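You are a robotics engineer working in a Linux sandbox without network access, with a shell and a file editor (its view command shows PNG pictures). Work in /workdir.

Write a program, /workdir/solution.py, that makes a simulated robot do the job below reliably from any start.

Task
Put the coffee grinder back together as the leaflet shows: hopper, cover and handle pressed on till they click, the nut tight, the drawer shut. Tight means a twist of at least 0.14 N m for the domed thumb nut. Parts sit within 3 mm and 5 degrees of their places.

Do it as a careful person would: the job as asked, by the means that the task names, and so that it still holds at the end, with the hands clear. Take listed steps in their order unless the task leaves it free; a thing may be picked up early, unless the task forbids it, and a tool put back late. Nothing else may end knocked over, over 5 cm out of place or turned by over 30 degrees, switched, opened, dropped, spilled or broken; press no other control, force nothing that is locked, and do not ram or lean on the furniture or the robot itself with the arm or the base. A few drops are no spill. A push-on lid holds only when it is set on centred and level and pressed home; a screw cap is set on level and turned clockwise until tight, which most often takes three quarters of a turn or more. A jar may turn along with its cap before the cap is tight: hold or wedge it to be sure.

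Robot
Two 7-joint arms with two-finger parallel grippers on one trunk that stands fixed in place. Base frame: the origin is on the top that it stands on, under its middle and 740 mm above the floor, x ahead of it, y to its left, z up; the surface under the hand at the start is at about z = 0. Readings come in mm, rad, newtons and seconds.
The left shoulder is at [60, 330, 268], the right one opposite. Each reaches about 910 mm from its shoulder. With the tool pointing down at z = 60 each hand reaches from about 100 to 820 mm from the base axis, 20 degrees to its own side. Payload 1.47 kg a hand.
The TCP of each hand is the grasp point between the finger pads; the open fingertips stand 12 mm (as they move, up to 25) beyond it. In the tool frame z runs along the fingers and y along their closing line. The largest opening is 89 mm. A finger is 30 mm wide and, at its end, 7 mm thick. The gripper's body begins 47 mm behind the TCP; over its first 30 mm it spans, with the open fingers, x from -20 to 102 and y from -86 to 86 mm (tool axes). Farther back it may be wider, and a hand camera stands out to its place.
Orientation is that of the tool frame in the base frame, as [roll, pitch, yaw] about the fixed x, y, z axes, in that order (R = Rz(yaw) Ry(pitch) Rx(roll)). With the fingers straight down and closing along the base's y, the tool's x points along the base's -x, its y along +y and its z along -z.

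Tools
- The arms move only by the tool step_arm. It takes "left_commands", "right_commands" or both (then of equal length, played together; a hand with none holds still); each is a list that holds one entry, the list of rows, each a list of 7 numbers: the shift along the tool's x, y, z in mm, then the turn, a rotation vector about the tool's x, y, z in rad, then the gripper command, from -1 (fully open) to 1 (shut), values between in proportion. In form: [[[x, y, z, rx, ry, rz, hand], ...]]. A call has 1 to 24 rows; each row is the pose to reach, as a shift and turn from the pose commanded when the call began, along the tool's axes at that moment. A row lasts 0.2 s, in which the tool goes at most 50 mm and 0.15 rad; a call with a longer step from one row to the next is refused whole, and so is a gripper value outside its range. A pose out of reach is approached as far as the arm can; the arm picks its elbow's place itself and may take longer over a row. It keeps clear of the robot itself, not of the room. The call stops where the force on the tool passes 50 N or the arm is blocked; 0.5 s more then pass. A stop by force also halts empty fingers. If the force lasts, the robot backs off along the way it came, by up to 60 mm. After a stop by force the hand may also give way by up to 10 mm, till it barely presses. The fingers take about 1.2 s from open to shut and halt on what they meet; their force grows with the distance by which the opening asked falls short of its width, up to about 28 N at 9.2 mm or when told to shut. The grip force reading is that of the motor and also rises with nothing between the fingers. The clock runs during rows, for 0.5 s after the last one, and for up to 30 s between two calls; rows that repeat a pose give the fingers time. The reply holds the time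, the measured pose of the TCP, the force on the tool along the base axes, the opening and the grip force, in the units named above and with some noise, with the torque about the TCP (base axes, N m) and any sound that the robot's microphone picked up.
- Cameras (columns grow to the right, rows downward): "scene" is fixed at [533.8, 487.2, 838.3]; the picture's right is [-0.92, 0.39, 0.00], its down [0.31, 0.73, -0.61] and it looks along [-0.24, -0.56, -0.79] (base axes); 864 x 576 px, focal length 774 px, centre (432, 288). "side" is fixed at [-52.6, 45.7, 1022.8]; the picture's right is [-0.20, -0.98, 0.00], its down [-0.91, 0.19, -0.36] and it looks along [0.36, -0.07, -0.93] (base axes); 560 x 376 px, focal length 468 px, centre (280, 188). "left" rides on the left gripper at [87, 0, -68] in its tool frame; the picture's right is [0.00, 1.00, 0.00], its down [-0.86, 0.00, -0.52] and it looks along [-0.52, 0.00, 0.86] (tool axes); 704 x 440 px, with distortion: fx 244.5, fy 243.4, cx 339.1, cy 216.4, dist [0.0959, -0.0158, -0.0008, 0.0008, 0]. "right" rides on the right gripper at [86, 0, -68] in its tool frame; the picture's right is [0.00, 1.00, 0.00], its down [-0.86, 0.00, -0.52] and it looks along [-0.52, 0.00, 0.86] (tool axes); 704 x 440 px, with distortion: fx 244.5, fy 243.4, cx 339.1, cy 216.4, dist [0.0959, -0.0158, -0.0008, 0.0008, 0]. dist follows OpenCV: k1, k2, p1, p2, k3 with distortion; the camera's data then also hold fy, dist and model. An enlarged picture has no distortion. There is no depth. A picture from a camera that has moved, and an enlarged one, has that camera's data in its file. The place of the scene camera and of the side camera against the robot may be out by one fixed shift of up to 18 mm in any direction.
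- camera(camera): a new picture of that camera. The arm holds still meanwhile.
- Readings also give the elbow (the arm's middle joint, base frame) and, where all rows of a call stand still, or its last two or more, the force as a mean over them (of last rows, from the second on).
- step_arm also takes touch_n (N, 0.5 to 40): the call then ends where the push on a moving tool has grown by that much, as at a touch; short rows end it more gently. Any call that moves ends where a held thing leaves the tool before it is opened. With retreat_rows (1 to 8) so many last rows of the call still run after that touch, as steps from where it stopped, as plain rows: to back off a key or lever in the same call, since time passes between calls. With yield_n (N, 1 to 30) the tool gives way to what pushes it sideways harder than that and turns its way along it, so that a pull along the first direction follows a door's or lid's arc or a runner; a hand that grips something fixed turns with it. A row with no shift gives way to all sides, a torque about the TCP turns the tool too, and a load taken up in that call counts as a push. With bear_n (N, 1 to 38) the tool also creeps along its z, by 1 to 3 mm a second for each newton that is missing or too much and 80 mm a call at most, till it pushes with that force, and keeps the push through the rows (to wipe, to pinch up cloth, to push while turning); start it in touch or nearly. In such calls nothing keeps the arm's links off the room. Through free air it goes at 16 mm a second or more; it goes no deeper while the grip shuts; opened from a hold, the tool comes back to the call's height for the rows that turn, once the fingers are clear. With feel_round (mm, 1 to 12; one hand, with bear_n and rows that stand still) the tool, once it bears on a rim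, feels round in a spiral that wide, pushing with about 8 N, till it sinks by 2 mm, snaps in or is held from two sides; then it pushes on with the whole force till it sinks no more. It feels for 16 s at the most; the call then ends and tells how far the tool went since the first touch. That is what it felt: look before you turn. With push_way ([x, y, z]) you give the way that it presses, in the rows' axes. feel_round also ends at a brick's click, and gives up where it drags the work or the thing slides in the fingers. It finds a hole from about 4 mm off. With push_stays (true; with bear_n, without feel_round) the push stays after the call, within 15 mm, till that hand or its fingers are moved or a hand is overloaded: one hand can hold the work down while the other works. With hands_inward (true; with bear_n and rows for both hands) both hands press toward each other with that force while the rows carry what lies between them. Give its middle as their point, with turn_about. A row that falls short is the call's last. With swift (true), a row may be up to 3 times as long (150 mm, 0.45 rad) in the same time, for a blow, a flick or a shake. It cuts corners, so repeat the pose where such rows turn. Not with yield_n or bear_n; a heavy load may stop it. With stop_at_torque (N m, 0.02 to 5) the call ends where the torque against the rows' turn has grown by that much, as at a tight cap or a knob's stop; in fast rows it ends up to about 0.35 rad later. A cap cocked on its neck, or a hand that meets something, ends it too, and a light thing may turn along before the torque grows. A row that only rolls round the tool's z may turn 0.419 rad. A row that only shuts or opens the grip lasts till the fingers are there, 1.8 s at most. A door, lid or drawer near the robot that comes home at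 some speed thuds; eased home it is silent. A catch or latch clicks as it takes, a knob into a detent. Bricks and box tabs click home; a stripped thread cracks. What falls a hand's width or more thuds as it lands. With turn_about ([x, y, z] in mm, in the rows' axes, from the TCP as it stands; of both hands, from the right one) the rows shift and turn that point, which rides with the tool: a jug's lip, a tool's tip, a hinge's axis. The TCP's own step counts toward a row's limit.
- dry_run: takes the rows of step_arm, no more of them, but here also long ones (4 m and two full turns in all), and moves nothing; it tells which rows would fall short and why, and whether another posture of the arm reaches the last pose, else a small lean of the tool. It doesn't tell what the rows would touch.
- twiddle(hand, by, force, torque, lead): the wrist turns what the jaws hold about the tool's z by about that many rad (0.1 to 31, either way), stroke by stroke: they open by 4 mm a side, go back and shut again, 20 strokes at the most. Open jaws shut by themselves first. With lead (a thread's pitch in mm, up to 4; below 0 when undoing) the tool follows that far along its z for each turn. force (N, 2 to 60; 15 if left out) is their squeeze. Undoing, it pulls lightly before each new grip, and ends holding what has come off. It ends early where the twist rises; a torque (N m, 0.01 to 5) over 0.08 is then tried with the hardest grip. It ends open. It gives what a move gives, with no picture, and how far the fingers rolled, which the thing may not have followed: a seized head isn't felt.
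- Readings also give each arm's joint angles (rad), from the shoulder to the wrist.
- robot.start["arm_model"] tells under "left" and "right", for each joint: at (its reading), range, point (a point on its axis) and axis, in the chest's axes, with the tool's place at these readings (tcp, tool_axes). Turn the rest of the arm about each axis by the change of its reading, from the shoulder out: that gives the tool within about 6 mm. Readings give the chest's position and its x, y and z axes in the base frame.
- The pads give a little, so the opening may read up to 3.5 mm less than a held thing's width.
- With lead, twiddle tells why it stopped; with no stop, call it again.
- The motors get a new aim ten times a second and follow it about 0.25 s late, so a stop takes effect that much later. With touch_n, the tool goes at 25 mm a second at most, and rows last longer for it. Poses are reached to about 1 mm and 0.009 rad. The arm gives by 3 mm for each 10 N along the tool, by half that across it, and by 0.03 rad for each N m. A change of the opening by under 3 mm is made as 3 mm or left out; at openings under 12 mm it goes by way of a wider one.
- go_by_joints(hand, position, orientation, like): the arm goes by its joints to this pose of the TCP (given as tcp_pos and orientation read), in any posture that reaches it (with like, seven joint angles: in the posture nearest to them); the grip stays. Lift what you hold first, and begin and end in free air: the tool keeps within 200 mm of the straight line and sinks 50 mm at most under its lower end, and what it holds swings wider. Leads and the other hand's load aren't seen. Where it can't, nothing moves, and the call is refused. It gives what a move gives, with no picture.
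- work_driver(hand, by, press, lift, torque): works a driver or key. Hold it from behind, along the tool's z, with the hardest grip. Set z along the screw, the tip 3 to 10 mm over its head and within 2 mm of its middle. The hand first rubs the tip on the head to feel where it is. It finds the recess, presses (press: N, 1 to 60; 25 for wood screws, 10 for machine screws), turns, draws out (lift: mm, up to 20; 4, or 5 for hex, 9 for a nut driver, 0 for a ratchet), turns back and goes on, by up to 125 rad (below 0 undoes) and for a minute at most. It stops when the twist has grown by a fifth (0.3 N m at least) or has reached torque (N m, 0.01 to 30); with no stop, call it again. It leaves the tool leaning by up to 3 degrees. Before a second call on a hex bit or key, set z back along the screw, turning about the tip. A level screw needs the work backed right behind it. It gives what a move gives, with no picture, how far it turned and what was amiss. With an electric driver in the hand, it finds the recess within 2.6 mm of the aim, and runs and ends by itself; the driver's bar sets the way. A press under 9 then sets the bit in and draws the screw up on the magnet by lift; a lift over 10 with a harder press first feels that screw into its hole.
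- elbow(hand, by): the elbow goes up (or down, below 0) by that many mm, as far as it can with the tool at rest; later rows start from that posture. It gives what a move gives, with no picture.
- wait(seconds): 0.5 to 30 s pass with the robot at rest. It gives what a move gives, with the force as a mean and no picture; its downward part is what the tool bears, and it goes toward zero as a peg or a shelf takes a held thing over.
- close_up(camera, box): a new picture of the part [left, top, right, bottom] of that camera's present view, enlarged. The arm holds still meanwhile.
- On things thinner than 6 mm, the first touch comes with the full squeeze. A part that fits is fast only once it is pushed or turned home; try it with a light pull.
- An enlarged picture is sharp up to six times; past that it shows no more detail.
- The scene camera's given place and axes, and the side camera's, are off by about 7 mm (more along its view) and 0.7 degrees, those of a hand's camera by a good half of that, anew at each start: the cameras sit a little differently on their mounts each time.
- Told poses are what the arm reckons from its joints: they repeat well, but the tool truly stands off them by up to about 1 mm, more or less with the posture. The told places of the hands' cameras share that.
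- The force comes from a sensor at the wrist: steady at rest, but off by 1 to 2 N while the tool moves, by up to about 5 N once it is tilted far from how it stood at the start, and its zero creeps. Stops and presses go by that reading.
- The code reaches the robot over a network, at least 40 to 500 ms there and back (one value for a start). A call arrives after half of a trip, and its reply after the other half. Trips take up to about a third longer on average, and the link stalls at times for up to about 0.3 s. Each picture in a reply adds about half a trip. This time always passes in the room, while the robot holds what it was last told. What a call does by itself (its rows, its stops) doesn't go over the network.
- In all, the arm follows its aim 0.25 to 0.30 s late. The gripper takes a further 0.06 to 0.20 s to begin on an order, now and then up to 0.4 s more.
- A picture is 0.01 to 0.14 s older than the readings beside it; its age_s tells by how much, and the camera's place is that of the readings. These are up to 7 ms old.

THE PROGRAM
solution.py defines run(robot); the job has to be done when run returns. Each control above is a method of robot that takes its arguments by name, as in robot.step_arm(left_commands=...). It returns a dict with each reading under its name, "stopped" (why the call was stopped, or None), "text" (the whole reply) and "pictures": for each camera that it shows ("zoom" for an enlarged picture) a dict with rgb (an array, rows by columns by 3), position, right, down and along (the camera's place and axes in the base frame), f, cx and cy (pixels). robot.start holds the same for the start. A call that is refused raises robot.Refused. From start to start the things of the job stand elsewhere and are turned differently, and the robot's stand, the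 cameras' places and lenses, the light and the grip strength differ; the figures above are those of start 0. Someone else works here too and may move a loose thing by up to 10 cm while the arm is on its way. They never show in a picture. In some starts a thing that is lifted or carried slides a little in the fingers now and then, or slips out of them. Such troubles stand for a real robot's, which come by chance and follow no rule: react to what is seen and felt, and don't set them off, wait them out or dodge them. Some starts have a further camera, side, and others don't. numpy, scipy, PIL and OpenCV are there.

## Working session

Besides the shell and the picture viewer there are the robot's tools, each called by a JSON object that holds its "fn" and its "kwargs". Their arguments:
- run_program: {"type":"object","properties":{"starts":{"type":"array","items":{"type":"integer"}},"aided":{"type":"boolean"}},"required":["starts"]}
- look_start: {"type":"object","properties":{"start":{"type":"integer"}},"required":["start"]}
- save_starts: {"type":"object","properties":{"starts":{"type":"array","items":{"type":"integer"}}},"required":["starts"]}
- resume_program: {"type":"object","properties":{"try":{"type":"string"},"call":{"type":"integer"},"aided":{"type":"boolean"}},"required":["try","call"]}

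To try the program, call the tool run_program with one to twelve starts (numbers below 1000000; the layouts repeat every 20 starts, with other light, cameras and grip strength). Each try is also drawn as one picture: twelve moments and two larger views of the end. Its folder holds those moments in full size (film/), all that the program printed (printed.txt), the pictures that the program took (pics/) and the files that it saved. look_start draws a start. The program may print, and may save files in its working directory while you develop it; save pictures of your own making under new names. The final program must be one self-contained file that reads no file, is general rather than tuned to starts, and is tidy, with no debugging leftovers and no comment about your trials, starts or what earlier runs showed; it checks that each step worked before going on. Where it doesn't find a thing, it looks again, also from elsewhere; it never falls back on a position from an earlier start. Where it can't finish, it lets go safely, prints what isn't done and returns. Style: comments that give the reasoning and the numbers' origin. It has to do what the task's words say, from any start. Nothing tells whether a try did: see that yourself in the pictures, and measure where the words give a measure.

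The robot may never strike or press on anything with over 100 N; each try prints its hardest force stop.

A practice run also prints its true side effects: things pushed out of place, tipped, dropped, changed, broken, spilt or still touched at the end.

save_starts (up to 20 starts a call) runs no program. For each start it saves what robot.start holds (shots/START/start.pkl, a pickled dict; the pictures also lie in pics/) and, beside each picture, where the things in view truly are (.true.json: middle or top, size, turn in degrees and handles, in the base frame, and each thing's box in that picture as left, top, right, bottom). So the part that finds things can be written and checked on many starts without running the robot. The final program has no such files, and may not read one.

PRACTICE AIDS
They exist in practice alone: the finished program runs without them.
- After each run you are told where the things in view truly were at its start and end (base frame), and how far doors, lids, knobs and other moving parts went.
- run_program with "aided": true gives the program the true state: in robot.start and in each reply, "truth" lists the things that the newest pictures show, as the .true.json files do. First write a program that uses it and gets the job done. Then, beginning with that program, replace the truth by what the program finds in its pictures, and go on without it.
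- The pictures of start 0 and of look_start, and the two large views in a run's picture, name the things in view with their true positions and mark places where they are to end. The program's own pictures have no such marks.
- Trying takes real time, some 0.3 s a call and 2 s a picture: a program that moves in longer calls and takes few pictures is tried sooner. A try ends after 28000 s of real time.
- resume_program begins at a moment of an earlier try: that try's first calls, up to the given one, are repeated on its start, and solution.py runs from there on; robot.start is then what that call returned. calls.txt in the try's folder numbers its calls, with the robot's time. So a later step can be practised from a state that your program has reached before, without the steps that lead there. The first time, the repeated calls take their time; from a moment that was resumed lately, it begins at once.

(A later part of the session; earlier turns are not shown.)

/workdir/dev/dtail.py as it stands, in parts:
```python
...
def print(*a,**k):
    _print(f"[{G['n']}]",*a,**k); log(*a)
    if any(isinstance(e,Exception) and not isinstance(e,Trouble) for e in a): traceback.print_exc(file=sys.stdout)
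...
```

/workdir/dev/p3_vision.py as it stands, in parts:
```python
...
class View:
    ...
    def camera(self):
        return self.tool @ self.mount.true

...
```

View /workdir/runs/054_start1001/show_0832_094_nut.jpg

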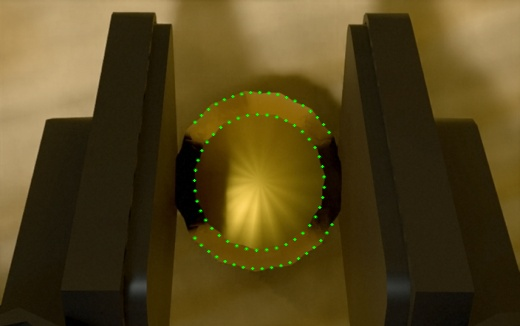

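View /workdir/runs/054_start1001/show_0838_095_nut.jpg

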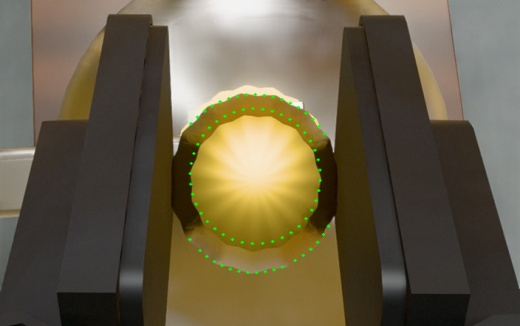

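```bash
cd /workdir; cat dev/t43.py; cat dev/p2_parts.py; sed -n '/^def fit/,/^def freedom_of/p' dev/p3_vision.py; ls runs/054_start1001/pics | head -20; ls runs/054_start1001/film
```

```text
import sys; sys.argv.append('x')
exec(open('/workdir/dev/t42.py').read())
want=sys.argv[1].split(',')
_rng=np.random.default_rng
for n,s,H in cases():
    if n not in want: continue
    class R: start=s; Refused=KeyError
    job=Job(R); job.set_bench(shift(*H,10)); job.expect_spindle(); h=job.helper; L=job.hand
    def trav(T): L.T=T; L.q=L.chain.solve(T)
    L.travel=trav; L.look=lambda *a:1; b=job.room.bench; job.room.bench=None; L.look_round(np.r_[380,-70,50],220,430,3,steep=0.76); job.room.bench=b
    T=shift(280, -280, 800) @ turn(-1.1 * Y) @ turn(math.pi * Z) @ DOWN @ shift(0, 0, 247); goal=h.chain.solve(T); ob=h.obstacles()
    print(n,'left at',L.T[:3,3].round(),'start room',h.clearance(ob,h.q).round(),'goal room',h.clearance(ob,goal).round(),flush=True)
    for seed in range(4):
        t=time.process_time(); w=h.random_route(goal,ob)
        print('   ',w and len(w),f'{time.process_time()-t:.0f}s',end='',flush=True)
    print()

# ----------------------------------------------------------------------------
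# The grinder's parts, measured in enlarged pictures. Each has its origin in
# the middle of its underside, z up as it is built in.
# ----------------------------------------------------------------------------

# The drawer's opening faces -x.
HOUSING = Shape([Box((-61.6, 61.6), (-61.6, 61.6), (0, 9.4)), Box((-59, 59), (-59, 59), (85.1, 95)),
                 Box((-52, 52), (36.6, 52), (9.4, 85.1)), Box((-52, 52), (-52, -36.6), (9.4, 85.1)),
                 Box((-52, 52), (-36.6, 36.6), (45, 85.1)), Box((44, 52), (-36.6, 36.6), (9.4, 45))],
                step=4, marks=[ring_mark(21.2, 95)])
# It slides in along +x; the origin lies under the back of its front panel.
DRAWER = Shape([Box((0, 93), (-34.5, 34.5), (0.4, 4.6)), Box((88.7, 93), (-34.5, 34.5), (0.4, 34.7)),
                Box((0, 93), (30.8, 34.5), (0.4, 34.7)), Box((0, 93), (-34.5, -30.8), (0.4, 34.7)),
                Box((-5.7, 0), (-39.4, 39.4), (0, 38.4)),
                Lathe([(0, 0), (5, 0), (7.9, 11), (7.9, 14), (5, 17.7), (0, 17.7)],
                      shift(-5.7, 0, 18.5) @ turn(-math.pi / 2 * Y))],
               step=3, marks=[[(0, 30.8, 4.6), (88.7, 30.8, 4.6), (88.7, -30.8, 4.6), (0, -30.8, 4.6)]])
RING = Shape([Lathe([(14.7, 0), (19.4, 0), (20.5, 2), (20.5, 22), (26.1, 22), (26.1, 32), (18.6, 32),
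                     (14.7, 27.6)])])
SPINDLE = Shape([Lathe([(0, 0), (2.5, 0), (2.5, 8), (8, 8), (13.5, 20), (6, 50), (3.95, 50), (3.95, 128.8),
                        (0, 128.8)]),
                 Box((-2.75, 2.75), (-2.75, 2.75), (128.8, 141)),
                 Lathe([(0, 141), (2.45, 141), (2.45, 151), (1.6, 152.3), (0, 152.3)])], step=1.5)
HOPPER = Shape([Lathe([(28, 0), (30.7, 0), (30.7, 9.5), (39.9, 20.5), (45.4, 33.2), (46.1, 34), (46.1, 43.1),
                       (43, 43.1), (43, 35), (37.2, 21.7), (28, 10.6)])], step=3)
COVER = Shape([Lathe([(4.5, 0), (42.3, 0), (42.3, 5.3), (46.3, 5.3), (41.8, 12), (29.8, 19.5), (13.3, 23.9),
                      (12.1, 37), (4.5, 37)])], step=2.5)
COLLAR = Shape([Lathe([(4.5, 0), (14.85, 0), (14.85, 8.2), (4.5, 8.2)])], step=1.2)
WASHER = Shape([Lathe([(4.8, 0), (11.05, 0), (11.05, 4), (4.8, 4)])], step=1.2)
# The origin lies under the square hole; the arm runs along +x to the handle's pin.
CRANK_PIN = 76.3
CRANK = Shape([Box((-10.1, 10.1), (-10.1, 10.1), (0, 14.2)), Box((10.1, 84.3), (-6, 6), (0, 7)),
               Lathe([(0, 7), (2.9, 7), (2.9, 22.5), (1.9, 24), (0, 24)], shift(CRANK_PIN, 0, 0))],
              step=1.5, marks=[square_mark(3.13, 14.2), square_mark(3.13, 0)])
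NUT = Shape([Lathe([(2.6, 0), (10.8, 0), (10.8, 11.9), (7.9, 18.1), (0, 19), (0, 12), (2.6, 12)])], step=1.2)
HANDLE = Shape([Lathe([(3, 0), (9, 0), (14, 19), (14.5, 25), (11, 32), (0, 34.3), (0, 17), (3, 17)])],
               step=1.5)

# What is fixed to the work board, from the housing's place: the battens round the housing, the
# spindle's holder, and the rests for the crank, the washer and the collar.
BATTENS = [Box(*sides, (0, 6.3)) for s in (1, -1) for sides in itertools.permutations([(63 * s, 73.2 * s), (-45, 45)])]
HOLDER = 55, -125
FIXTURES = Shape(BATTENS + [Lathe([(14.7, 0), (19.5, 0), (19.5, 31), (14.7, 31)], shift(*HOLDER, 0))]
                 + [Box((-59, -35), (y - 4, y + 4), (0, 8)) for y in (-125, -195)]
                 + [Box((-10.5, 0.5), (-205, -185), (0, 8)), Box((47.5, 62.5), (-207, -183), (0, 6))], step=3)

# ----------------------------------------------------------------------------
# The gripper in its tool frame, from the data sheet and from side views
# ----------------------------------------------------------------------------

WIDEST = 89.0
PALM = [Box((-26, 26), (-52, 52), (-90, -47)), Box((-40, 38), (-53, 53), (-185, -90)),
        Box((-64, -38), (-19, 19), (-119, -78)),                # the box on its back
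        Box((68, 104), (-14, 14), (-88, -48)), Box((30, 80), (-8, 8), (-124, -82))]  # camera, strut


def tip_z(gap):
    """How far the fingertips stand beyond the TCP: they ride on links of 55 mm."""
    return math.sqrt(55 ** 2 - (gap / 2 - 8.6) ** 2) - 30


def fingers(gap):
    """Boxes round the two pads, then round their backs and links."""
    y, z = gap / 2, tip_z(gap)
    one = [(15, y, y + 6.5, z - 38, z), (9, y + 6, y + 13, z - 40, z - 7),
           (15, min(y + 2, 18), y + 17, -47, z - 35), (8, y + 10, y + 30, -70, z - 42),
           (8, y + 30, y + 52 - 10 * gap / WIDEST, -80, z - 55)]
    return [Box((-x, x), (s * y0, s * y1), (z0, z1)) for x, y0, y1, z0, z1 in one for s in (1, -1)]

def fit(shape, T, views, freedom, reach, others=(), finest=3.0):
    """Moves the pose T (and the camera's mount, if it is free) till the shape's edges lie on
    those of the pictures, looking for them first within reach and at last within finest mm."""
    rng = np.random.default_rng(0)
    first = reach
    while True:
        contour = Contour(shape, T, views, reach, others)
        if contour.count < 20:
            return Match(T)
        if reach > finest:
            move = contour.sweep(freedom * reach / first, rng)
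        else:
            move, support = contour.settle(freedom)
        T = shift(move[:3]) @ about(contour.pivot, move[3:6]) @ T
        views[0].mount.true = views[0].mount.true @ shift(move[6:9]) @ turn(move[9:])
        if reach <= finest:
            return Match(T, support, contour.count)
        reach = max(reach / 2.2, finest)
000_left.json
000_left.png
000_right.json
000_right.png
000_scene.json
000_scene.png
000_side.json
000_side.png
002_zoom.json
002_zoom.png
005_zoom.json
005_zoom.png
007_zoom.json
007_zoom.png
017_scene.json
017_scene.png
019_zoom.json
019_zoom.png
023_zoom.json
023_zoom.png
00_0s.png
01_55s.png
02_152s.png
03_246s.png
04_422s.png
05_651s.png
06_947s.png
07_1130s.png
08_1392s.png
09_1720s.png
10_2051s.png
11_2199s.png
```

```bash
cd /workdir; ls runs | tail -40 | tr '\n' ' '; echo; for d in runs/04[0-9]_* runs/05*; do f=$d/log.txt; [ -f $f ] || f=$d/printed.txt; grep -B1 "  load" $f | grep -v "^--" | paste - - | grep -v "load \[ *-\?0\. *-\?0\. *-\?0\.\] y-\?0.0 t0.0" | sed "s|^|$d |" | sed 's/fit seen_in_hand//; s/runs\///' | cut -c1-260; done; cat runs/04[0-9]_*/{log,printed}.txt runs/05*/log.txt 2>/dev/null| grep -c "  load"
```

```text
035_start0 036_start0 037_start0 038_start1 038_start2 039_start1 040_start21 040_start27 040_start29 040_start30 040_start31 040_start36 041_start27 041_start29 042_start42 042_start47 043_start47 044_start0 045_start0 046_start51 046_start67 047_start44 047_start49 048_start44 049_start46 049_start64 050_start52 050_start62 051_start41 051_start53 051_start56 051_start66 052_start43 052_start45 052_start48 052_start50 052_start54 052_start55 054_start1001 054_start70 
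041_start27 [96 202s]   ring 0.53 e101 [421.6 105.4  70.3] y120.0 t0.5 moved [ 0.  -0.2 -1.2] 0.6deg TRUE [422.0, 105.0, 71.0] y-121.0 t0	[96 202s]  load [ 0.3  0.2 -1.2] y-0.0 t0.6 52.1 TRUE [422.0, 105.0, 71.0] y-121.0 t0
041_start27 [169 353s]   drawer 0.22 e21 [297.7 -55.   65.7] y-0.0 t2.6 moved [ 0.2 -0.3  2.8] 1.7deg TRUE [298.0, -54.0, 62.0] y-90.0 t0	[169 353s]  load [-0.5  0.   3.8] y0.0 t1.7 70.0 TRUE [298.0, -54.0, 62.0] y-90.0 t0
041_start27 [241 488s]   ring 0.61 e119 [422.7 -55.2 141.9] y104.7 t0.6 moved [ 0.  -0.1 -1.2] 0.2deg TRUE [422.0, -55.0, 141.0] y-139.0 t0	[241 488s]  load [-0.1 -0.1 -1.2] y-0.0 t0.2 52.1 TRUE [422.0, -55.0, 141.0] y-139.0 t0
041_start27 [331 651s]   hopper 0.30 e54 [422.  -55.6 260.5] y74.6 t0.5 moved [-0.1  0.  -1. ] 0.3deg TRUE [421.0, -55.0, 260.0] y-11.0 t1	[331 651s]  load [ 0.  -0.  -1.3] y0.0 t0.0 3.1 TRUE [421.0, -55.0, 260.0] y-11.0 t1
041_start29 [178 330s]   drawer 0.26 e36 [ 245.4 -105.    62.1] y0.1 t0.7 moved [-0.1  0.8 -0.5] 0.5deg TRUE [245.0, -105.0, 62.0] y-90.0 t0	[178 330s]  load [-0.1  0.  -0.2] y0.0 t0.5 69.9 TRUE [245.0, -105.0, 62.0] y-90.0 t0
041_start29 [295 522s]   spindle 0.23 e25 [ 369.5 -106.   213.4] y-89.9 t0.3 moved [ 0.1 -1.  -0.5] 1.4deg TRUE [370.0, -106.0, 213.0] y-90.0 t0	[295 522s]  load [ 2.4  1.4 -0.5] y-0.0 t1.4 8.1 TRUE [370.0, -106.0, 213.0] y-90.0 t0
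041_start29 [426 743s]   cover 0.37 e35 [ 369.8 -106.1  255.4] y0.1 t1.2 moved [ 0.1 -0.6 -0.3] 1.5deg TRUE [371.0, -106.0, 256.0] y-175.0 t0	[426 743s]  load [ 0.4 -0.7 -0.3] y0.0 t1.3 25.7 TRUE [371.0, -106.0, 256.0] y-175.0 t0
041_start29 [574 985s]   washer 0.58 e43 [ 369.7 -105.5  240.1] y-61.3 t0.7 moved [-0.2  0.  -0.9] 0.7deg TRUE [370.0, -106.0, 240.0] y-151.0 t0	[574 985s]  load [-0.1  0.  -0.9] y0.0 t0.7 21.9 TRUE [370.0, -106.0, 240.0] y-151.0 t0
041_start29 [627 1068s]   crank 0.26 e29 [ 367.7 -142.6  251. ] y-92.1 t1.0 moved [-3.9 -0.3 -2.9] 3.0deg TRUE [368.0, -144.0, 249.0] y-92.0 t1	[627 1068s]  load [-0.6  0.  -1. ] y0.0 t3.0 20.0 TRUE [368.0, -144.0, 249.0] y-92.0 t1
041_start29 [733 1200s]   crank 0.45 e61 [249.9  34.6  71.4] y-90.0 t1.0 moved [-3.9 -0.7 -3.6] 4.1deg TRUE [250.0, 33.0, 70.0] y-90.0 t2	[733 1200s]  load [-0.9  0.  -0.9] y0.0 t4.1 20.0 TRUE [250.0, 33.0, 70.0] y-90.0 t2
041_start29 [777 1260s]   crank 0.47 e61 [ 372.4 -141.1  247.6] y-91.3 t0.7 moved [-0.3 -0.   0.4] 0.7deg TRUE [373.0, -141.0, 248.0] y-91.0 t0	[777 1260s]  load [ 0.2  0.  -0.1] y0.0 t0.7 20.0 TRUE [373.0, -141.0, 248.0] y-91.0 t0
041_start29 [883 1393s]   crank 0.46 e65 [249.7  35.   65.1] y-90.2 t2.3 moved [-0.4  0.  -0.3] 0.2deg TRUE [251.0, 35.0, 67.0] y-90.0 t1	[883 1393s]  load [ 0.2  0.  -0.1] y0.0 t0.7 20.0 TRUE [251.0, 35.0, 67.0] y-90.0 t1
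041_start29 [944 1483s]   crank 0.48 e62 [ 373.1 -140.4  249.7] y-90.9 t0.6 moved [-0.   0.1  0.7] 1.2deg TRUE [374.0, -140.0, 249.0] y-91.0 t0	[944 1483s]  load [0.2 0.  0. ] y0.0 t1.0 20.0 TRUE [374.0, -140.0, 249.0] y-91.0 t0
041_start29 [1053 1616s]   crank 0.48 e63 [249.8  34.8  67.1] y-90.1 t1.2 moved [-0.4 -0.1  1.2] 0.9deg TRUE [251.0, 35.0, 66.0] y-90.0 t1	[1053 1616s]  load [0.2 0.  0.6] y0.0 t0.8 20.0 TRUE [251.0, 35.0, 66.0] y-90.0 t1
041_start29 [1253 1886s]   crank 0.46 e60 [ 373.3 -140.7  251.5] y-91.3 t1.0 moved [-0.   0.   0.9] 1.0deg TRUE [374.0, -140.0, 251.0] y-91.0 t1	[1253 1886s]  load [0.2 0.  0.3] y0.0 t0.9 20.0 TRUE [374.0, -140.0, 251.0] y-91.0 t1
041_start29 [1363 2020s]   crank 0.47 e61 [250.1  34.3  67.3] y-90.1 t1.3 moved [-0.5  0.   0.8] 0.1deg TRUE [251.0, 35.0, 67.0] y-90.0 t1	[1363 2020s]  load [0.2 0.  0.3] y0.0 t0.9 20.0 TRUE [251.0, 35.0, 67.0] y-90.0 t1
042_start42 [304 617s]   drawer 0.16 e13 [296.1 -56.2  62.9] y0.8 t1.0 moved [-0.2  0.8 -0.5] 2.1deg TRUE [296.0, -56.0, 62.0] y-89.0 t1	[304 617s]  load [ 0.6 -0.  -1.7] y0.0 t2.1 70.0 TRUE [296.0, -56.0, 62.0] y-89.0 t1
042_start42 [577 1115s]   cover 0.39 e38 [418.  -64.1 257.8] y-74.6 t3.5 moved [0.  0.9 1.5] 2.6deg TRUE [416.0, -64.0, 256.0] y-165.0 t0	[577 1115s]  load [-1.3  0.8  0. ] y0.0 t2.4 25.2 TRUE [416.0, -64.0, 256.0] y-165.0 t0
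042_start42 [682 1300s]   collar 0.44 e36 [422.8 -52.7 241.2] y36.8 t0.3 moved [-0.3 -0.  -1.4] 0.8deg TRUE [422.0, -54.0, 242.0] y-54.0 t0	[682 1300s]  load [ 0.   0.1 -1.4] y0.0 t0.8 29.9 TRUE [422.0, -54.0, 242.0] y-54.0 t0
042_start42 [903 1720s]   crank 0.23 e28 [321.1 127.2  64.4] y90.1 t4.0 moved [-0.5  0.  -0.3] 3.3deg TRUE [322.0, 126.0, 66.0] y90.0 t2	[903 1720s]  load [-0.   1.1 -0.5] y0.0 t3.3 20.1 TRUE [322.0, 126.0, 66.0] y90.0 t2
042_start47 [314 569s]   spindle 0.15 e9 [422.6 -55.  213.1] y-89.7 t1.6 moved [ 0.1 -0.6 -1. ] 1.3deg TRUE [422.0, -56.0, 213.0] y-90.0 t0	[314 569s]  load [ 1.7  1.  -0.9] y-0.0 t0.9 8.0 TRUE [422.0, -56.0, 213.0] y-90.0 t0
042_start47 [861 1504s]   crank 0.27 e32 [423.6 -90.  247.5] y-87.4 t5.3 moved [ 0.   0.4 -4.8] 2.4deg TRUE [423.0, -91.0, 248.0] y-86.0 t2	[861 1504s]  load [-0.   0.1 -3.3] y0.0 t0.2 20.1 TRUE [423.0, -91.0, 248.0] y-86.0 t2
046_start51 [366 636s]   spindle 0.23 e25 [421.2 -52.3 213.8] y-90.5 t0.7 moved [ 0.3 -0.9 -0.5] 1.4deg TRUE [421.0, -54.0, 213.0] y-91.0 t0	[366 636s]  load [ 2.4  1.4 -0.4] y-0.0 t1.4 8.0 TRUE [421.0, -54.0, 213.0] y-91.0 t0
046_start51 [513 898s]   cover 0.39 e39 [420.3 -51.7 256.7] y-60.5 t2.4 moved [-0.7  0.1  1.2] 1.8deg TRUE [421.0, -53.0, 254.0] y-117.0 t0	[513 898s]  load [-1.1 -0.3  0. ] y-0.0 t1.8 25.2 TRUE [421.0, -53.0, 254.0] y-117.0 t0
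046_start51 [929 1764s]   handle 0.37 e27 [ 420.5 -129.6  254.7] y-149.9 t6.8 moved [-0.3  0.5  1.3] 5.8deg TRUE [420.0, -129.0, 253.0] y-64.0 t1	[929 1764s]  load [-0.  -2.3  0.1] y-0.0 t5.8 28.7 TRUE [420.0, -129.0, 253.0] y-64.0 t1
046_start67 [342 622s]   spindle 0.20 e19 [422.1 -53.6 213.3] y-89.3 t0.2 moved [ 0.4 -0.8 -1.1] 1.3deg TRUE [422.0, -55.0, 213.0] y-89.0 t0	[342 622s]  load [ 2.2  1.3 -1. ] y-0.0 t1.3 7.9 TRUE [422.0, -55.0, 213.0] y-89.0 t0
046_start67 [427 767s]   hopper 0.34 e47 [420.5 -51.6 257. ] y-178.9 t2.6 moved [-0.3  3.2 -2.7] 1.7deg TRUE [419.0, -54.0, 261.0] y109.0 t2	[427 767s]  load [ 1.2 -0.2 -3.4] y0.0 t1.4 3.6 TRUE [419.0, -54.0, 261.0] y109.0 t2
047_start49 [175 314s]   drawer 0.18 e17 [ 246.2 -103.9   60.1] y0.2 t4.9 moved [ 0.5  0.2 -3.3] 5.0deg TRUE [247.0, -105.0, 59.0] y-90.0 t5	[175 314s]  load [-1.3 -0.  -0.2] y0.0 t5.0 70.0 TRUE [247.0, -105.0, 59.0] y-90.0 t5
047_start49 [249 436s]   ring 0.63 e124 [ 372.  -103.8  139.5] y29.9 t0.9 moved [-0.1 -0.6 -3.1] 1.0deg TRUE [372.0, -104.0, 139.0] y-96.0 t1	[249 436s]  load [ 0.2 -0.7 -3.1] y0.0 t1.0 51.6 TRUE [372.0, -104.0, 139.0] y-96.0 t1
047_start49 [293 503s]   spindle 0.20 e19 [ 371.7 -103.   214.7] y-90.0 t0.4 moved [ 0.1 -1.1 -0. ] 1.6deg TRUE [372.0, -104.0, 213.0] y-90.0 t0	[293 503s]  load [2.7 1.6 0. ] y-0.0 t1.6 8.0 TRUE [372.0, -104.0, 213.0] y-90.0 t0
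047_start49 [609 941s]   cover 0.42 e41 [251.   37.4  70.9] y-30.0 t5.2 moved [-0.7  1.5 -3.6] 5.3deg TRUE [251.0, 36.0, 70.0] y150.0 t5	[609 941s]  load [-1.6  2.8 -3.5] y0.1 t5.1 24.4 TRUE [251.0, 36.0, 70.0] y150.0 t5
049_start46 [94 190s]   drawer 0.26 e33 [ 244.3 -103.    60.1] y-0.8 t0.3 moved [-0.1 -0.4 -1.3] 0.5deg TRUE [244.0, -103.0, 61.0] y-91.0 t0	[94 190s]  load [ 0.1  0.  -1.6] y0.0 t0.4 70.0 TRUE [244.0, -103.0, 61.0] y-91.0 t0
049_start46 [286 476s]   spindle 0.19 e19 [ 368.4 -106.6  212. ] y-90.8 t0.3 moved [ 0.7 -0.9 -1.6] 1.8deg TRUE [370.0, -106.0, 212.0] y-91.0 t0	[286 476s]  load [ 3.   1.7 -1.6] y-0.0 t1.7 8.0 TRUE [370.0, -106.0, 212.0] y-91.0 t0
049_start46 [428 716s]   cover 0.31 e28 [ 368.1 -113.2  248.5] y-31.1 t2.2 moved [-0.4 -1.  -7.1] 3.1deg TRUE [370.0, -114.0, 249.0] y-124.0 t0	[428 716s]  load [ 1.3 -1.3 -7. ] y0.0 t3.0 24.5 TRUE [370.0, -114.0, 249.0] y-124.0 t0
049_start64 [215 406s]   spindle 0.22 e14 [ 422.1 -155.8  215. ] y-90.0 t0.5 moved [0.3 0.6 1.4] 0.8deg TRUE [422.0, -155.0, 213.0] y-90.0 t0	[215 406s]  load [-1.6  0.   0. ] y0.0 t0.8 8.0 TRUE [422.0, -155.0, 213.0] y-90.0 t0
049_start64 [541 972s]   washer 0.56 e41 [ 421.5 -155.7  236.7] y-29.3 t2.8 moved [-0.   0.4 -3.9] 1.7deg TRUE [422.0, -156.0, 239.0] y-119.0 t1	[541 972s]  load [-0.4  0.2 -3.9] y0.0 t1.7 21.5 TRUE [422.0, -156.0, 239.0] y-119.0 t1
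050_start52 [189 342s]   ring 0.61 e120 [371.6 -56.2 137.9] y14.6 t0.5 moved [-0.2 -0.3 -5.9] 0.6deg TRUE [371.0, -56.0, 137.0] y53.0 t0	[189 342s]  load [ 0.2 -0.3 -5.9] y0.0 t0.6 51.5 TRUE [371.0, -56.0, 137.0] y53.0 t0
050_start52 [698 1151s]   nut 0.39 e17 [371.4 -57.5 246.2] y57.2 t5.2 moved [ 0.3 -1.  -2.1] 7.3deg TRUE [371.0, -57.0, 246.0] y30.0 t0	[698 1151s]  load [-0.6 -2.3 -2. ] y-0.1 t7.3 21.4 TRUE [371.0, -57.0, 246.0] y30.0 t0
051_start41 [759 1226s]   crank 0.45 e37 [ 371.3 -141.1  247.5] y-89.4 t1.5 moved [-1.   0.1 -3.8] 0.4deg TRUE [372.0, -140.0, 250.0] y-89.0 t1	[759 1226s]  load [-0.1  0.  -3.6] y0.0 t0.4 20.1 TRUE [372.0, -140.0, 250.0] y-89.0 t1
051_start41 [821 1329s]   nut 0.32 e17 [ 370.  -104.6  247.2] y-169.5 t5.0 moved [-1.   1.1 -0.9] 4.6deg TRUE [370.0, -105.0, 247.0] y-100.0 t0	[821 1329s]  load [ 1.5 -0.4 -0.9] y0.0 t4.6 22.1 TRUE [370.0, -105.0, 247.0] y-100.0 t0
051_start53 [298 526s]   spindle 0.21 e22 [ 370.8 -103.8  214.4] y-90.2 t0.1 moved [ 1.2 -1.2 -0.7] 2.6deg TRUE [371.0, -105.0, 214.0] y-90.0 t0	[298 526s]  load [ 4.6  2.7 -0.6] y-0.0 t2.6 8.1 TRUE [371.0, -105.0, 214.0] y-90.0 t0
051_start56 [174 315s]   drawer 0.22 e29 [ 294.5 -104.6   60.6] y0.0 t0.9 moved [-0.1  0.2 -1.7] 0.8deg TRUE [294.0, -104.0, 62.0] y-90.0 t0	[174 315s]  load [ 0.2  0.  -2.2] y0.0 t0.8 69.9 TRUE [294.0, -104.0, 62.0] y-90.0 t0
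051_start56 [431 737s]   cover 0.25 e20 [ 419.3 -104.   254.5] y29.9 t0.7 moved [ 0.2  1.  -2.1] 0.6deg TRUE [420.0, -104.0, 253.0] y165.0 t1	[431 737s]  load [ 0.3 -0.3 -2.1] y0.0 t0.6 24.9 TRUE [420.0, -104.0, 253.0] y165.0 t1
051_start56 [671 1106s]   crank 0.37 e44 [ 422.4 -140.9  247. ] y-84.8 t1.7 moved [-0.1  0.  -1.4] 0.8deg TRUE [424.0, -142.0, 248.0] y-85.0 t0	[671 1106s]  load [-0.2 -0.  -0.9] y0.0 t0.8 20.0 TRUE [424.0, -142.0, 248.0] y-85.0 t0
051_start66 [278 533s]   spindle 0.16 e10 [ 373.2 -104.3  213.6] y-90.4 t0.4 moved [ 0.5 -0.7 -0.8] 1.4deg TRUE [372.0, -104.0, 213.0] y-90.0 t0	[278 533s]  load [ 2.4  1.4 -0.7] y-0.0 t1.4 8.0 TRUE [372.0, -104.0, 213.0] y-90.0 t0
051_start66 [570 1022s]   collar 0.44 e39 [ 373.6 -103.9  239.8] y28.1 t1.4 moved [-0.7 -0.2 -2.1] 1.3deg TRUE [373.0, -105.0, 241.0] y-62.0 t0	[570 1022s]  load [-0.   0.3 -2.1] y0.0 t1.3 30.0 TRUE [373.0, -105.0, 241.0] y-62.0 t0
051_start66 [727 1278s]   crank 0.42 e58 [ 372.1 -141.9  247.6] y-92.5 t2.2 moved [-0.   0.2 -1.1] 1.2deg TRUE [371.0, -143.0, 249.0] y-93.0 t0	[727 1278s]  load [-0.2 -0.  -0.4] y0.0 t1.2 20.0 TRUE [371.0, -143.0, 249.0] y-93.0 t0
052_start45 [92 181s]   drawer 0.21 e23 [295.2 -55.2  61.4] y-0.4 t1.7 moved [ 0.2 -0.4 -1.5] 1.8deg TRUE [296.0, -55.0, 61.0] y-90.0 t2	[92 181s]  load [-0.5  0.  -0.4] y0.0 t1.8 70.0 TRUE [296.0, -55.0, 61.0] y-90.0 t2
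052_start45 [285 470s]   spindle 0.21 e20 [420.1 -56.8 213.4] y-90.3 t0.2 moved [ 1.3 -3.2 -1.9] 5.4deg TRUE [421.0, -56.0, 213.0] y-90.0 t0	[285 470s]  load [ 9.4  5.4 -1.2] y-0.1 t5.4 8.0 TRUE [421.0, -56.0, 213.0] y-90.0 t0
052_start48 [141 263s]   ring 0.34 e57 [380.7 143.9  69.4] y150.0 t1.6 moved [-0.8 -2.  -2.2] 2.0deg TRUE [382.0, 144.0, 71.0] y-52.0 t0	[141 263s]  load [ 1.1  0.3 -2.2] y-0.0 t2.0 51.6 TRUE [382.0, 144.0, 71.0] y-52.0 t0
052_start48 [393 718s]   spindle 0.16 e10 [421.3 -54.8 213.6] y-89.2 t1.6 moved [ 0.9 -1.9 -1.4] 3.3deg TRUE [421.0, -55.0, 213.0] y-90.0 t0	[393 718s]  load [ 5.7  3.3 -1.1] y-0.0 t3.3 8.1 TRUE [421.0, -55.0, 213.0] y-90.0 t0
052_start48 [846 1530s]   nut 0.27 e11 [422.9 -55.8 245.9] y82.6 t0.6 moved [-1.2  0.2 -0.6] 6.8deg TRUE [422.0, -57.0, 247.0] y171.0 t0	[846 1530s]  load [ 0.6  2.2 -0.5] y-0.1 t6.8 21.6 TRUE [422.0, -57.0, 247.0] y171.0 t0
052_start50 [288 497s]   spindle 0.19 e17 [420.5 -53.2 214.2] y-90.0 t0.2 moved [ 0.7 -0.8 -1.2] 1.7deg TRUE [421.0, -54.0, 214.0] y-90.0 t0	[288 497s]  load [ 3.   1.7 -1.1] y-0.0 t1.7 8.0 TRUE [421.0, -54.0, 214.0] y-90.0 t0
052_start50 [333 568s]   hopper 0.25 e30 [419.5 -53.  255.8] y-44.9 t2.1 moved [-1.1 -0.4 -2.4] 1.1deg TRUE [421.0, -53.0, 259.0] y-176.0 t1	[333 568s]  load [-0.9 -0.1 -2.2] y-0.0 t1.0 3.2 TRUE [421.0, -53.0, 259.0] y-176.0 t1
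052_start50 [704 1138s]   crank 0.49 e84 [421.6 -91.1 248. ] y-89.0 t0.4 moved [ 0.  -0.6 -1.8] 0.9deg TRUE [420.0, -90.0, 249.0] y-89.0 t0	[704 1138s]  load [-0.   0.3 -1.8] y0.0 t0.9 20.0 TRUE [420.0, -90.0, 249.0] y-89.0 t0
052_start54 [278 556s]   spindle 0.20 e20 [420.8 -53.9 214.3] y-90.1 t0.4 moved [ 0.3 -0.9 -0.3] 1.5deg TRUE [422.0, -55.0, 214.0] y-90.0 t1	[278 556s]  load [ 2.6  1.5 -0.3] y-0.0 t1.5 7.9 TRUE [422.0, -55.0, 214.0] y-90.0 t1
052_start55 [134 254s]   drawer 0.27 e38 [294.7 -54.5  60.7] y0.1 t0.7 moved [-0.   1.2 -1.7] 0.8deg TRUE [294.0, -55.0, 62.0] y-90.0 t0	[134 254s]  load [ 0.2 -0.  -2.2] y0.0 t0.8 69.8 TRUE [294.0, -55.0, 62.0] y-90.0 t0
052_start55 [254 454s]   spindle 0.15 e10 [419.2 -55.1 212.7] y-90.0 t0.4 moved [ 0.1 -1.2 -0.9] 1.7deg TRUE [421.0, -55.0, 212.0] y-90.0 t0	[254 454s]  load [ 2.9  1.7 -0.9] y-0.0 t1.7 7.9 TRUE [421.0, -55.0, 212.0] y-90.0 t0
052_start55 [422 726s]   cover 0.37 e36 [419.4 -54.8 251.5] y-14.8 t0.9 moved [ 0.1  0.  -4.7] 0.1deg TRUE [421.0, -55.0, 251.0] y-104.0 t0	[422 726s]  load [ 0.   0.  -4.7] y0.0 t0.0 24.5 TRUE [421.0, -55.0, 251.0] y-104.0 t0
052_start55 [603 1007s]   washer 0.53 e38 [418.6 -56.3 237.6] y-44.8 t1.9 moved [-0.6 -0.5 -1.4] 0.8deg TRUE [421.0, -57.0, 239.0] y-135.0 t0	[603 1007s]  load [-0.1 -0.  -1.4] y0.0 t0.6 22.0 TRUE [421.0, -57.0, 239.0] y-135.0 t0
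052_start55 [657 1093s]   crank 0.34 e46 [419.4 -92.7 248.3] y-89.4 t2.2 moved [-0.3  0.1 -1.3] 1.5deg TRUE [421.0, -92.0, 249.0] y-89.0 t1	[657 1093s]  load [-0.4 -0.  -0.3] y0.0 t1.5 20.2 TRUE [421.0, -92.0, 249.0] y-89.0 t1
052_start55 [797 1335s]   nut 0.44 e22 [419.1 -57.1 246.2] y46.4 t2.3 moved [ 0.3  0.5 -1.5] 0.6deg TRUE [421.0, -57.0, 247.0] y20.0 t0	[797 1335s]  load [-0.   0.1 -1.5] y0.0 t0.5 22.0 TRUE [421.0, -57.0, 247.0] y20.0 t0
054_start1001 [838 1383s]   nut 0.24 e11 [ 372.4 -107.2  247.3] y-169.5 t7.9 moved [ 1.6 -1.2  0.2] 8.6deg TRUE [372.0, -107.0, 246.0] y-97.0 t1	[838 1383s]  load [-2.8  0.8  0.4] y0.2 t8.6 22.1 TRUE [372.0, -107.0, 246.0] y-97.0 t1
054_start70 [180 346s]   drawer 0.30 e37 [ 280.6 -212.2   72. ] y0.1 t4.3 moved [ 0.2  1.5 -3.2] 3.2deg TRUE [280.0, -214.0, 71.0] y-90.0 t4	[180 346s]  load [-0.9  0.  -1.2] y0.0 t3.2 70.0 TRUE [280.0, -214.0, 71.0] y-90.0 t4
054_start70 [321 609s]   ring 0.67 e117 [421.4 -52.9 138.6] y149.6 t1.2 moved [-0.4  0.8 -4.4] 1.2deg TRUE [421.0, -54.0, 138.0] y-23.0 t2	[321 609s]  load [ 0.7  0.2 -4.4] y-0.0 t1.1 51.6 TRUE [421.0, -54.0, 138.0] y-23.0 t2
054_start70 [365 686s]   spindle 0.22 e23 [420.5 -53.5 213.6] y-90.5 t0.5 moved [ 0.4 -1.4 -1.5] 2.2deg TRUE [421.0, -55.0, 213.0] y-90.0 t1	[365 686s]  load [ 3.8  2.2 -1.4] y-0.0 t2.2 7.9 TRUE [421.0, -55.0, 213.0] y-90.0 t1
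054_start70 [510 946s]   cover 0.35 e34 [420.4 -52.3 253.7] y44.5 t0.2 moved [ 0.6  0.1 -1.9] 1.0deg TRUE [421.0, -54.0, 254.0] y124.0 t0	[510 946s]  load [-0.  -0.2 -1.9] y0.0 t0.3 24.8 TRUE [421.0, -54.0, 254.0] y124.0 t0
054_start70 [746 1363s]   crank 0.54 e95 [419.6 -90.3 248.2] y-92.2 t0.8 moved [ 0.  -0.3 -1.6] 0.2deg TRUE [419.0, -91.0, 249.0] y-92.0 t0	[746 1363s]  load [ 0.   0.1 -1.6] y0.0 t0.2 19.9 TRUE [419.0, -91.0, 249.0] y-92.0 t0
213
```

```bash
cd /workdir; cat dev/t42.py; sed -n '/^class Contour/,/^def fit/p' dev/p3_vision.py; cat runs/054_start1001/pics/017_scene.json | head -5; grep -n "^\[1[1-4] " runs/054_start1001/log.txt | cut -c1-200
```

```text
exec(open('/workdir/dev/dv.py').read())
def cases():
    for d in sorted(glob.glob('shots/*/start.pkl'),key=lambda f:int(f.split('/')[1])):
        n=d.split('/')[1]; s=pickle.load(open(d,'rb')); H=None
        for f in glob.glob(f'shots/{n}/pics/*.true.json'):
            for t in json.load(open(f))['things']:
                if t['name']=='grinder housing': H=t['centre'][:2]
        yield n,s,H
    for r in('051_start66','040_start29','052_start50'):
        d=pickle.load(open(f'runs/{r}/ck_0.pkl','rb')); yield r,d['start'],d['bench'][:2,3].round()
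if __name__=='__main__' and len(sys.argv)==1:
  for n,s,H in cases():
    if s['right_tcp_pos'][1]<-420 or s['left_tcp_pos'][1]>150: print(n,H,np.round(s['right_tcp_pos']),np.round(s['right_joint angles'],1),np.round(s['right_elbow']),'L',np.round(s['left_tcp_pos']))
  print(np.round(s['arm_model']['right']['range'],2).T)
class Contour:
    """A shape's visible edge points in some views, with the edges that the pictures show
    within reach (mm) on either side of them."""

    SAMPLES = 41

    def __init__(self, shape, T, views, reach, others):
        self.reach = reach
        self.offsets = np.linspace(-reach, reach, self.SAMPLES)
        self.pivot = apply(T, shape.middle)
        tables = []
        for i, view in enumerate(views):
            C = view.camera
            P, tangent = shape.edges(apply(inv(T), C[:3, 3]))
            P, tangent = apply(T, P), tangent @ T[:3, :3].T
            seen = view.shows(P, others)
            P, tangent = P[seen], tangent[seen]
            if len(P) < 5:
                continue
            u = view.project(P)
            along = view.project(P + 0.1 * tangent) - u
            normal = along[:, ::-1] * [1, -1] / norm(along)[:, None]
            scale = view.pixels_per_mm(self.pivot)
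            # How far (mm) each point moves along its normal as it moves along the base's axes,
            # as the part turns about its middle, and as the camera shifts and turns on its mount.
            way = np.column_stack([((view.project(P + 0.1 * a) - u) * normal).sum(1)
                                   for a in (X, Y, Z)]) / (0.1 * scale)
            moves = np.hstack([way, np.cross(P - self.pivot, way),
                               -way @ C[:3, :3], -np.cross(P - C[:3, 3], way) @ C[:3, :3]])
            level = int(np.clip(math.log2(scale * max(reach / 16, 0.22)) + 0.5, 0, 3))
            # The arm stands off its reading by up to 1 mm, so each of several views may shift a little.
            slack = np.zeros((len(P), 2 * len(views)))
            slack[:, 2 * i:2 * i + 2] = normal * 0.5 * (len(views) > 1)
            # Neighbouring points share their errors: a view counts like 30 independent ones.
            tables.append((moves, slack, np.full(len(P), 30 / len(P)),
                           *view.edge_strength(u, normal, self.offsets * scale, level)))
        self.count = sum(len(t[0]) for t in tables)
        if self.count:
            self.moves, self.slack, self.share, self.strength, self.slope = map(np.concatenate, zip(*tables))

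    def peaks(self):
        """The offset and clearness of each sample that is the crest of an edge."""
        a, b, c = self.slope[:, :-2], self.slope[:, 1:-1], self.slope[:, 2:]
        crest = (b > a) & (b >= c)
        between_samples = np.where(crest, (a - c) / np.minimum(2 * (a - 2 * b + c), -1e-9), 0)
        step = self.offsets[1] - self.offsets[0]
        return self.offsets[1:-1] + between_samples * step, self.strength[:, 1:-1] * crest

    def sweep(self, freedom, rng):
        """The best of many random moves, drawn ever closer round the best so far. The columns of
        freedom are the likely moves, one standard deviation each."""
        pick = slice(None, None, self.count // 350 + 1)
        step = self.offsets[1] - self.offsets[0]
        moves = (self.moves[pick] @ freedom / step).astype(np.float32)
        table = self.strength[pick] - self.strength[pick].mean(1, keepdims=True)
        table[:, [0, -1]] = 0
        rows = np.arange(len(table)) * self.SAMPLES
        best = np.zeros((1, freedom.shape[1]))
        for spread, blur in ((1.0, 2.0), (0.45, 1.3), (0.2, 0.8), (0.08, 0.5)):
            smooth = cv2.GaussianBlur(table, (13, 1), blur).ravel()
            tries = best[rng.integers(len(best), size=2500)]
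            tries = np.vstack([best, tries + spread * rng.standard_normal(tries.shape)])
            at = np.clip(tries.astype(np.float32) @ moves.T + self.SAMPLES / 2, 0, self.SAMPLES - 1)
            merit = smooth[at.astype(int) + rows].mean(1) - 0.002 * (tries ** 2).sum(1)
            best = tries[np.argsort(-merit)[:25]]
        return freedom @ best[0]

    def settle(self, freedom):
        """Least squares on the nearest crests, with an ever narrower reach. Gives the move and its
        support: the mean clearness of the edges on the contour, less that of those beside it."""
        offsets, clear = self.peaks()
        A = np.hstack([self.moves @ freedom, self.slack])
        x = np.zeros(A.shape[1])

        def near(width, beside=0.0):
            return clear * np.exp(-0.5 * (((offsets - (A @ x)[:, None]) / self.reach - beside) / width) ** 2)

        for width in (0.3, 0.25, 0.2, 0.15, 0.12, 0.1, 0.1):
            weight = near(width)
            total = weight.sum(1)
            aim = (weight * offsets).sum(1) / (total + 1e-9)
            w = self.share * total / (total + 0.15)
            x = np.linalg.solve(A.T @ (A * w[:, None]) + 0.1 * np.eye(len(x)), A.T @ (w * aim))
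        on, *off = (near(0.11, beside).max(1).mean() for beside in (0, -0.6, -0.4, 0.4, 0.6))
        return freedom @ x[:freedom.shape[1]], on - np.mean(off)


def freedom_of(shifts=(), turns=(), mount=(0, 0)):
    """Columns of likely moves: shifts and turns of the part (base frame), and of the camera."""
    columns = [np.r_[v, np.zeros(9)] for v in shifts] + [np.r_[0, 0, 0, v, np.zeros(6)] for v in turns]
    columns += [np.eye(12)[6 + i] * mount[i // 3] for i in range(6) if mount[i // 3]]
    return np.array(columns).T


class Match:
    """A fitted pose. Its support is about 0 for a chance fit. Its evidence also grows with the length
    of edge that is explained, which tells a part from itself turned over."""

    def __init__(self, pose, support=0.0, count=0):
        self.pose, self.support, self.evidence = pose, support, count * (support - 0.1)


def fit(shape, T, views, freedom, reach, others=(), finest=3.0):
{"position": [573.3, 496.6, 655.5], "right": [-0.9028, 0.4302, 0.0], "down": [0.2701, 0.5669, -0.7782], "along": [-0.3347, -0.7025, -0.628], "f": 766.6, "cx": 432.0, "cy": 288.0, "age_s": 0.109}4:[11 28s] STOP go_by_joints stopped (right hand): the force on the tool passed its limit at 50 N (the readings are from after the stop); the commanded pose is now the measured one
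5:[11 28s] Trying again: stopped (right hand): the force on the tool passed its limit at 50 N (the readings are from after the stop); the commanded pose is now the measured one
6:[14 30s]   peek housing [370.0, -105.0, 58.0] y-90.0 t0 | hopper [202.0, -128.0, 32.0] y-155.0 t0 | cover [293.0, 65.0, 29.0] y-90.0 t0 | spindle [425.0, -230.0, 86.0] y-90.0 t0 | crank [350.0, -332
```

```bash
cd /workdir; cat > solution.py <<'E'
import numpy as np, cv2
def run(robot):
    s=robot.start
    print(s['text'])
    for c in ('right','scene','left'):
        robot.camera(camera=c)
E
python3 - <<'E'
import pickle,numpy as np
s=pickle.load(open('/workdir/shots/1001/start.pkl','rb'))
for k in s:
    if k.startswith('right'): print(k,s[k])
print(np.round(s['arm_model']['left']['range'],2).T)
E
```

```text
right_tcp_pos [68.2, -730.1, 375.6]
right_orientation [3.14, 0.002, 3.14]
right_ft_force [0.0, 0.0, 0.0]
right_torque [0.0, 0.0, 0.0]
right_finger_gap 88.8
right_grip_force 0.1
right_joint angles [-1.086, -0.274, -0.387, 1.876, -0.101, 1.522, 1.688]
right_elbow [27.0, -310.0, 563.0]
[[-3.05 -2.02 -3.05 -0.05 -3.05 -1.66 -3.05]
 [ 3.05  2.06  3.05  3.16  3.05  3.11  3.05]]
```

{"fn": "resume_program", "kwargs": {"try": "054_start1001", "call": 11}}

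```text
start 1001: the program ran to its end; ended at 29 s after 3 calls; force stops 1, the hardest at 50 N; side effects: none; picture: runs/055_start1001/film.png
truly, at the start (base frame, mm): grounds drawer middle [208.0, -316.0, 29.0], turned 177.0 degrees; burr ring middle [230.0, 183.0, 16.0], turned -176.0 degrees; burr spindle middle [425.0, -230.0, 86.0], turned -90.0 degrees; knurled collar middle [425.0, -300.0, 20.0], turned -90.0 degrees; fibre washer middle [365.0, -300.0, 20.0], turned -90.0 degrees; grinder crank middle [350.0, -332.0, 24.0], turned 124.0 degrees; bean hopper middle [202.0, -128.0, 32.0], turned -155.0 degrees; hopper cover middle [293.0, 65.0, 29.0], turned -90.0 degrees; domed thumb nut middle [432.0, -389.0, 10.0], turned 73.0 degrees; crank handle middle [175.0, 7.0, 27.0], turned 109.0 degrees; grinder housing middle [370.0, -105.0, 58.0], turned -90.0 degrees; coffee grinder work board middle [315.0, -105.0, 21.0], turned -90.0 degrees
truly, at the end (base frame, mm): grounds drawer middle [208.0, -316.0, 29.0], turned 177.0 degrees; burr ring middle [230.0, 183.0, 16.0], turned -176.0 degrees; burr spindle middle [425.0, -230.0, 86.0], turned -90.0 degrees; knurled collar middle [425.0, -300.0, 20.0], turned -90.0 degrees; fibre washer middle [365.0, -300.0, 20.0], turned -90.0 degrees; grinder crank middle [350.0, -332.0, 24.0], turned 124.0 degrees; bean hopper middle [202.0, -128.0, 32.0], turned -155.0 degrees; hopper cover middle [293.0, 65.0, 29.0], turned -90.0 degrees; domed thumb nut middle [432.0, -389.0, 10.0], turned 73.0 degrees; crank handle middle [175.0, 7.0, 27.0], turned 109.0 degrees; blue hand towel middle [158.0, -537.0, 585.0], its own corners [[285.0, -536.0, 433.0], [48.0, -528.0, 444.0], [23.0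, -539.0, 456.0], [293.0, -546.0, 461.0]], 6% lying open; grinder housing middle [370.0, -105.0, 58.0], turned -90.0 degrees; coffee grinder leaflet middle [588.0, -262.0, 133.0], turned -91.0 degrees; coffee grinder work board middle [315.0, -105.0, 21.0], turned -90.0 degrees; orange hand towel middle [502.0, -540.0, 573.0], its own corners [[650.0, -534.0, 422.0], [355.0, -524.0, 417.0], [358.0, -541.0, 439.0], [649.0, -545.0, 434.0]], 5% lying open
time: 28.2
left_tcp_pos: [379.5, -176.1, 366.6]
left_orientation: [3.14, 0.002, -1.569]
left_ft_force: [0.3, 0.2, 0.0]
left_torque: [-0.03, 0.04, 0.01]
left_finger_gap: 88.8
left_grip_force: 0.1
left_joint angles: [0.908, 0.531, 0.176, 0.92, -0.087, 1.698, -0.52]
left_elbow: [172.1, 172.0, 494.1]
right_tcp_pos: [20.0, -659.1, 528.2]
right_orientation: [-2.567, 0.845, -2.686]
right_ft_force: [-0.6, -0.4, 0.0]
right_torque: [0.01, -0.06, 0.06]
right_finger_gap: 88.8
right_grip_force: 0.1
right_joint angles: [-0.808, -0.791, -0.869, 1.841, 0.367, 1.588, 1.421]
right_elbow: [-96.1, -223.9, 498.1]
the right wrist leant on something, up to 13 N
chest position: [-0.1, 0.0, 268.1]
chest axes: [[1.0, 0.0, 0.0], [0.0, 1.0, 0.0001], [0.0, -0.0001, 1.0]]
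stops so far: 1, the hardest at 50 N
stopped (right hand): the force on the tool passed its limit at 50 N (the readings are from after the stop); the commanded pose is now the measured one
```

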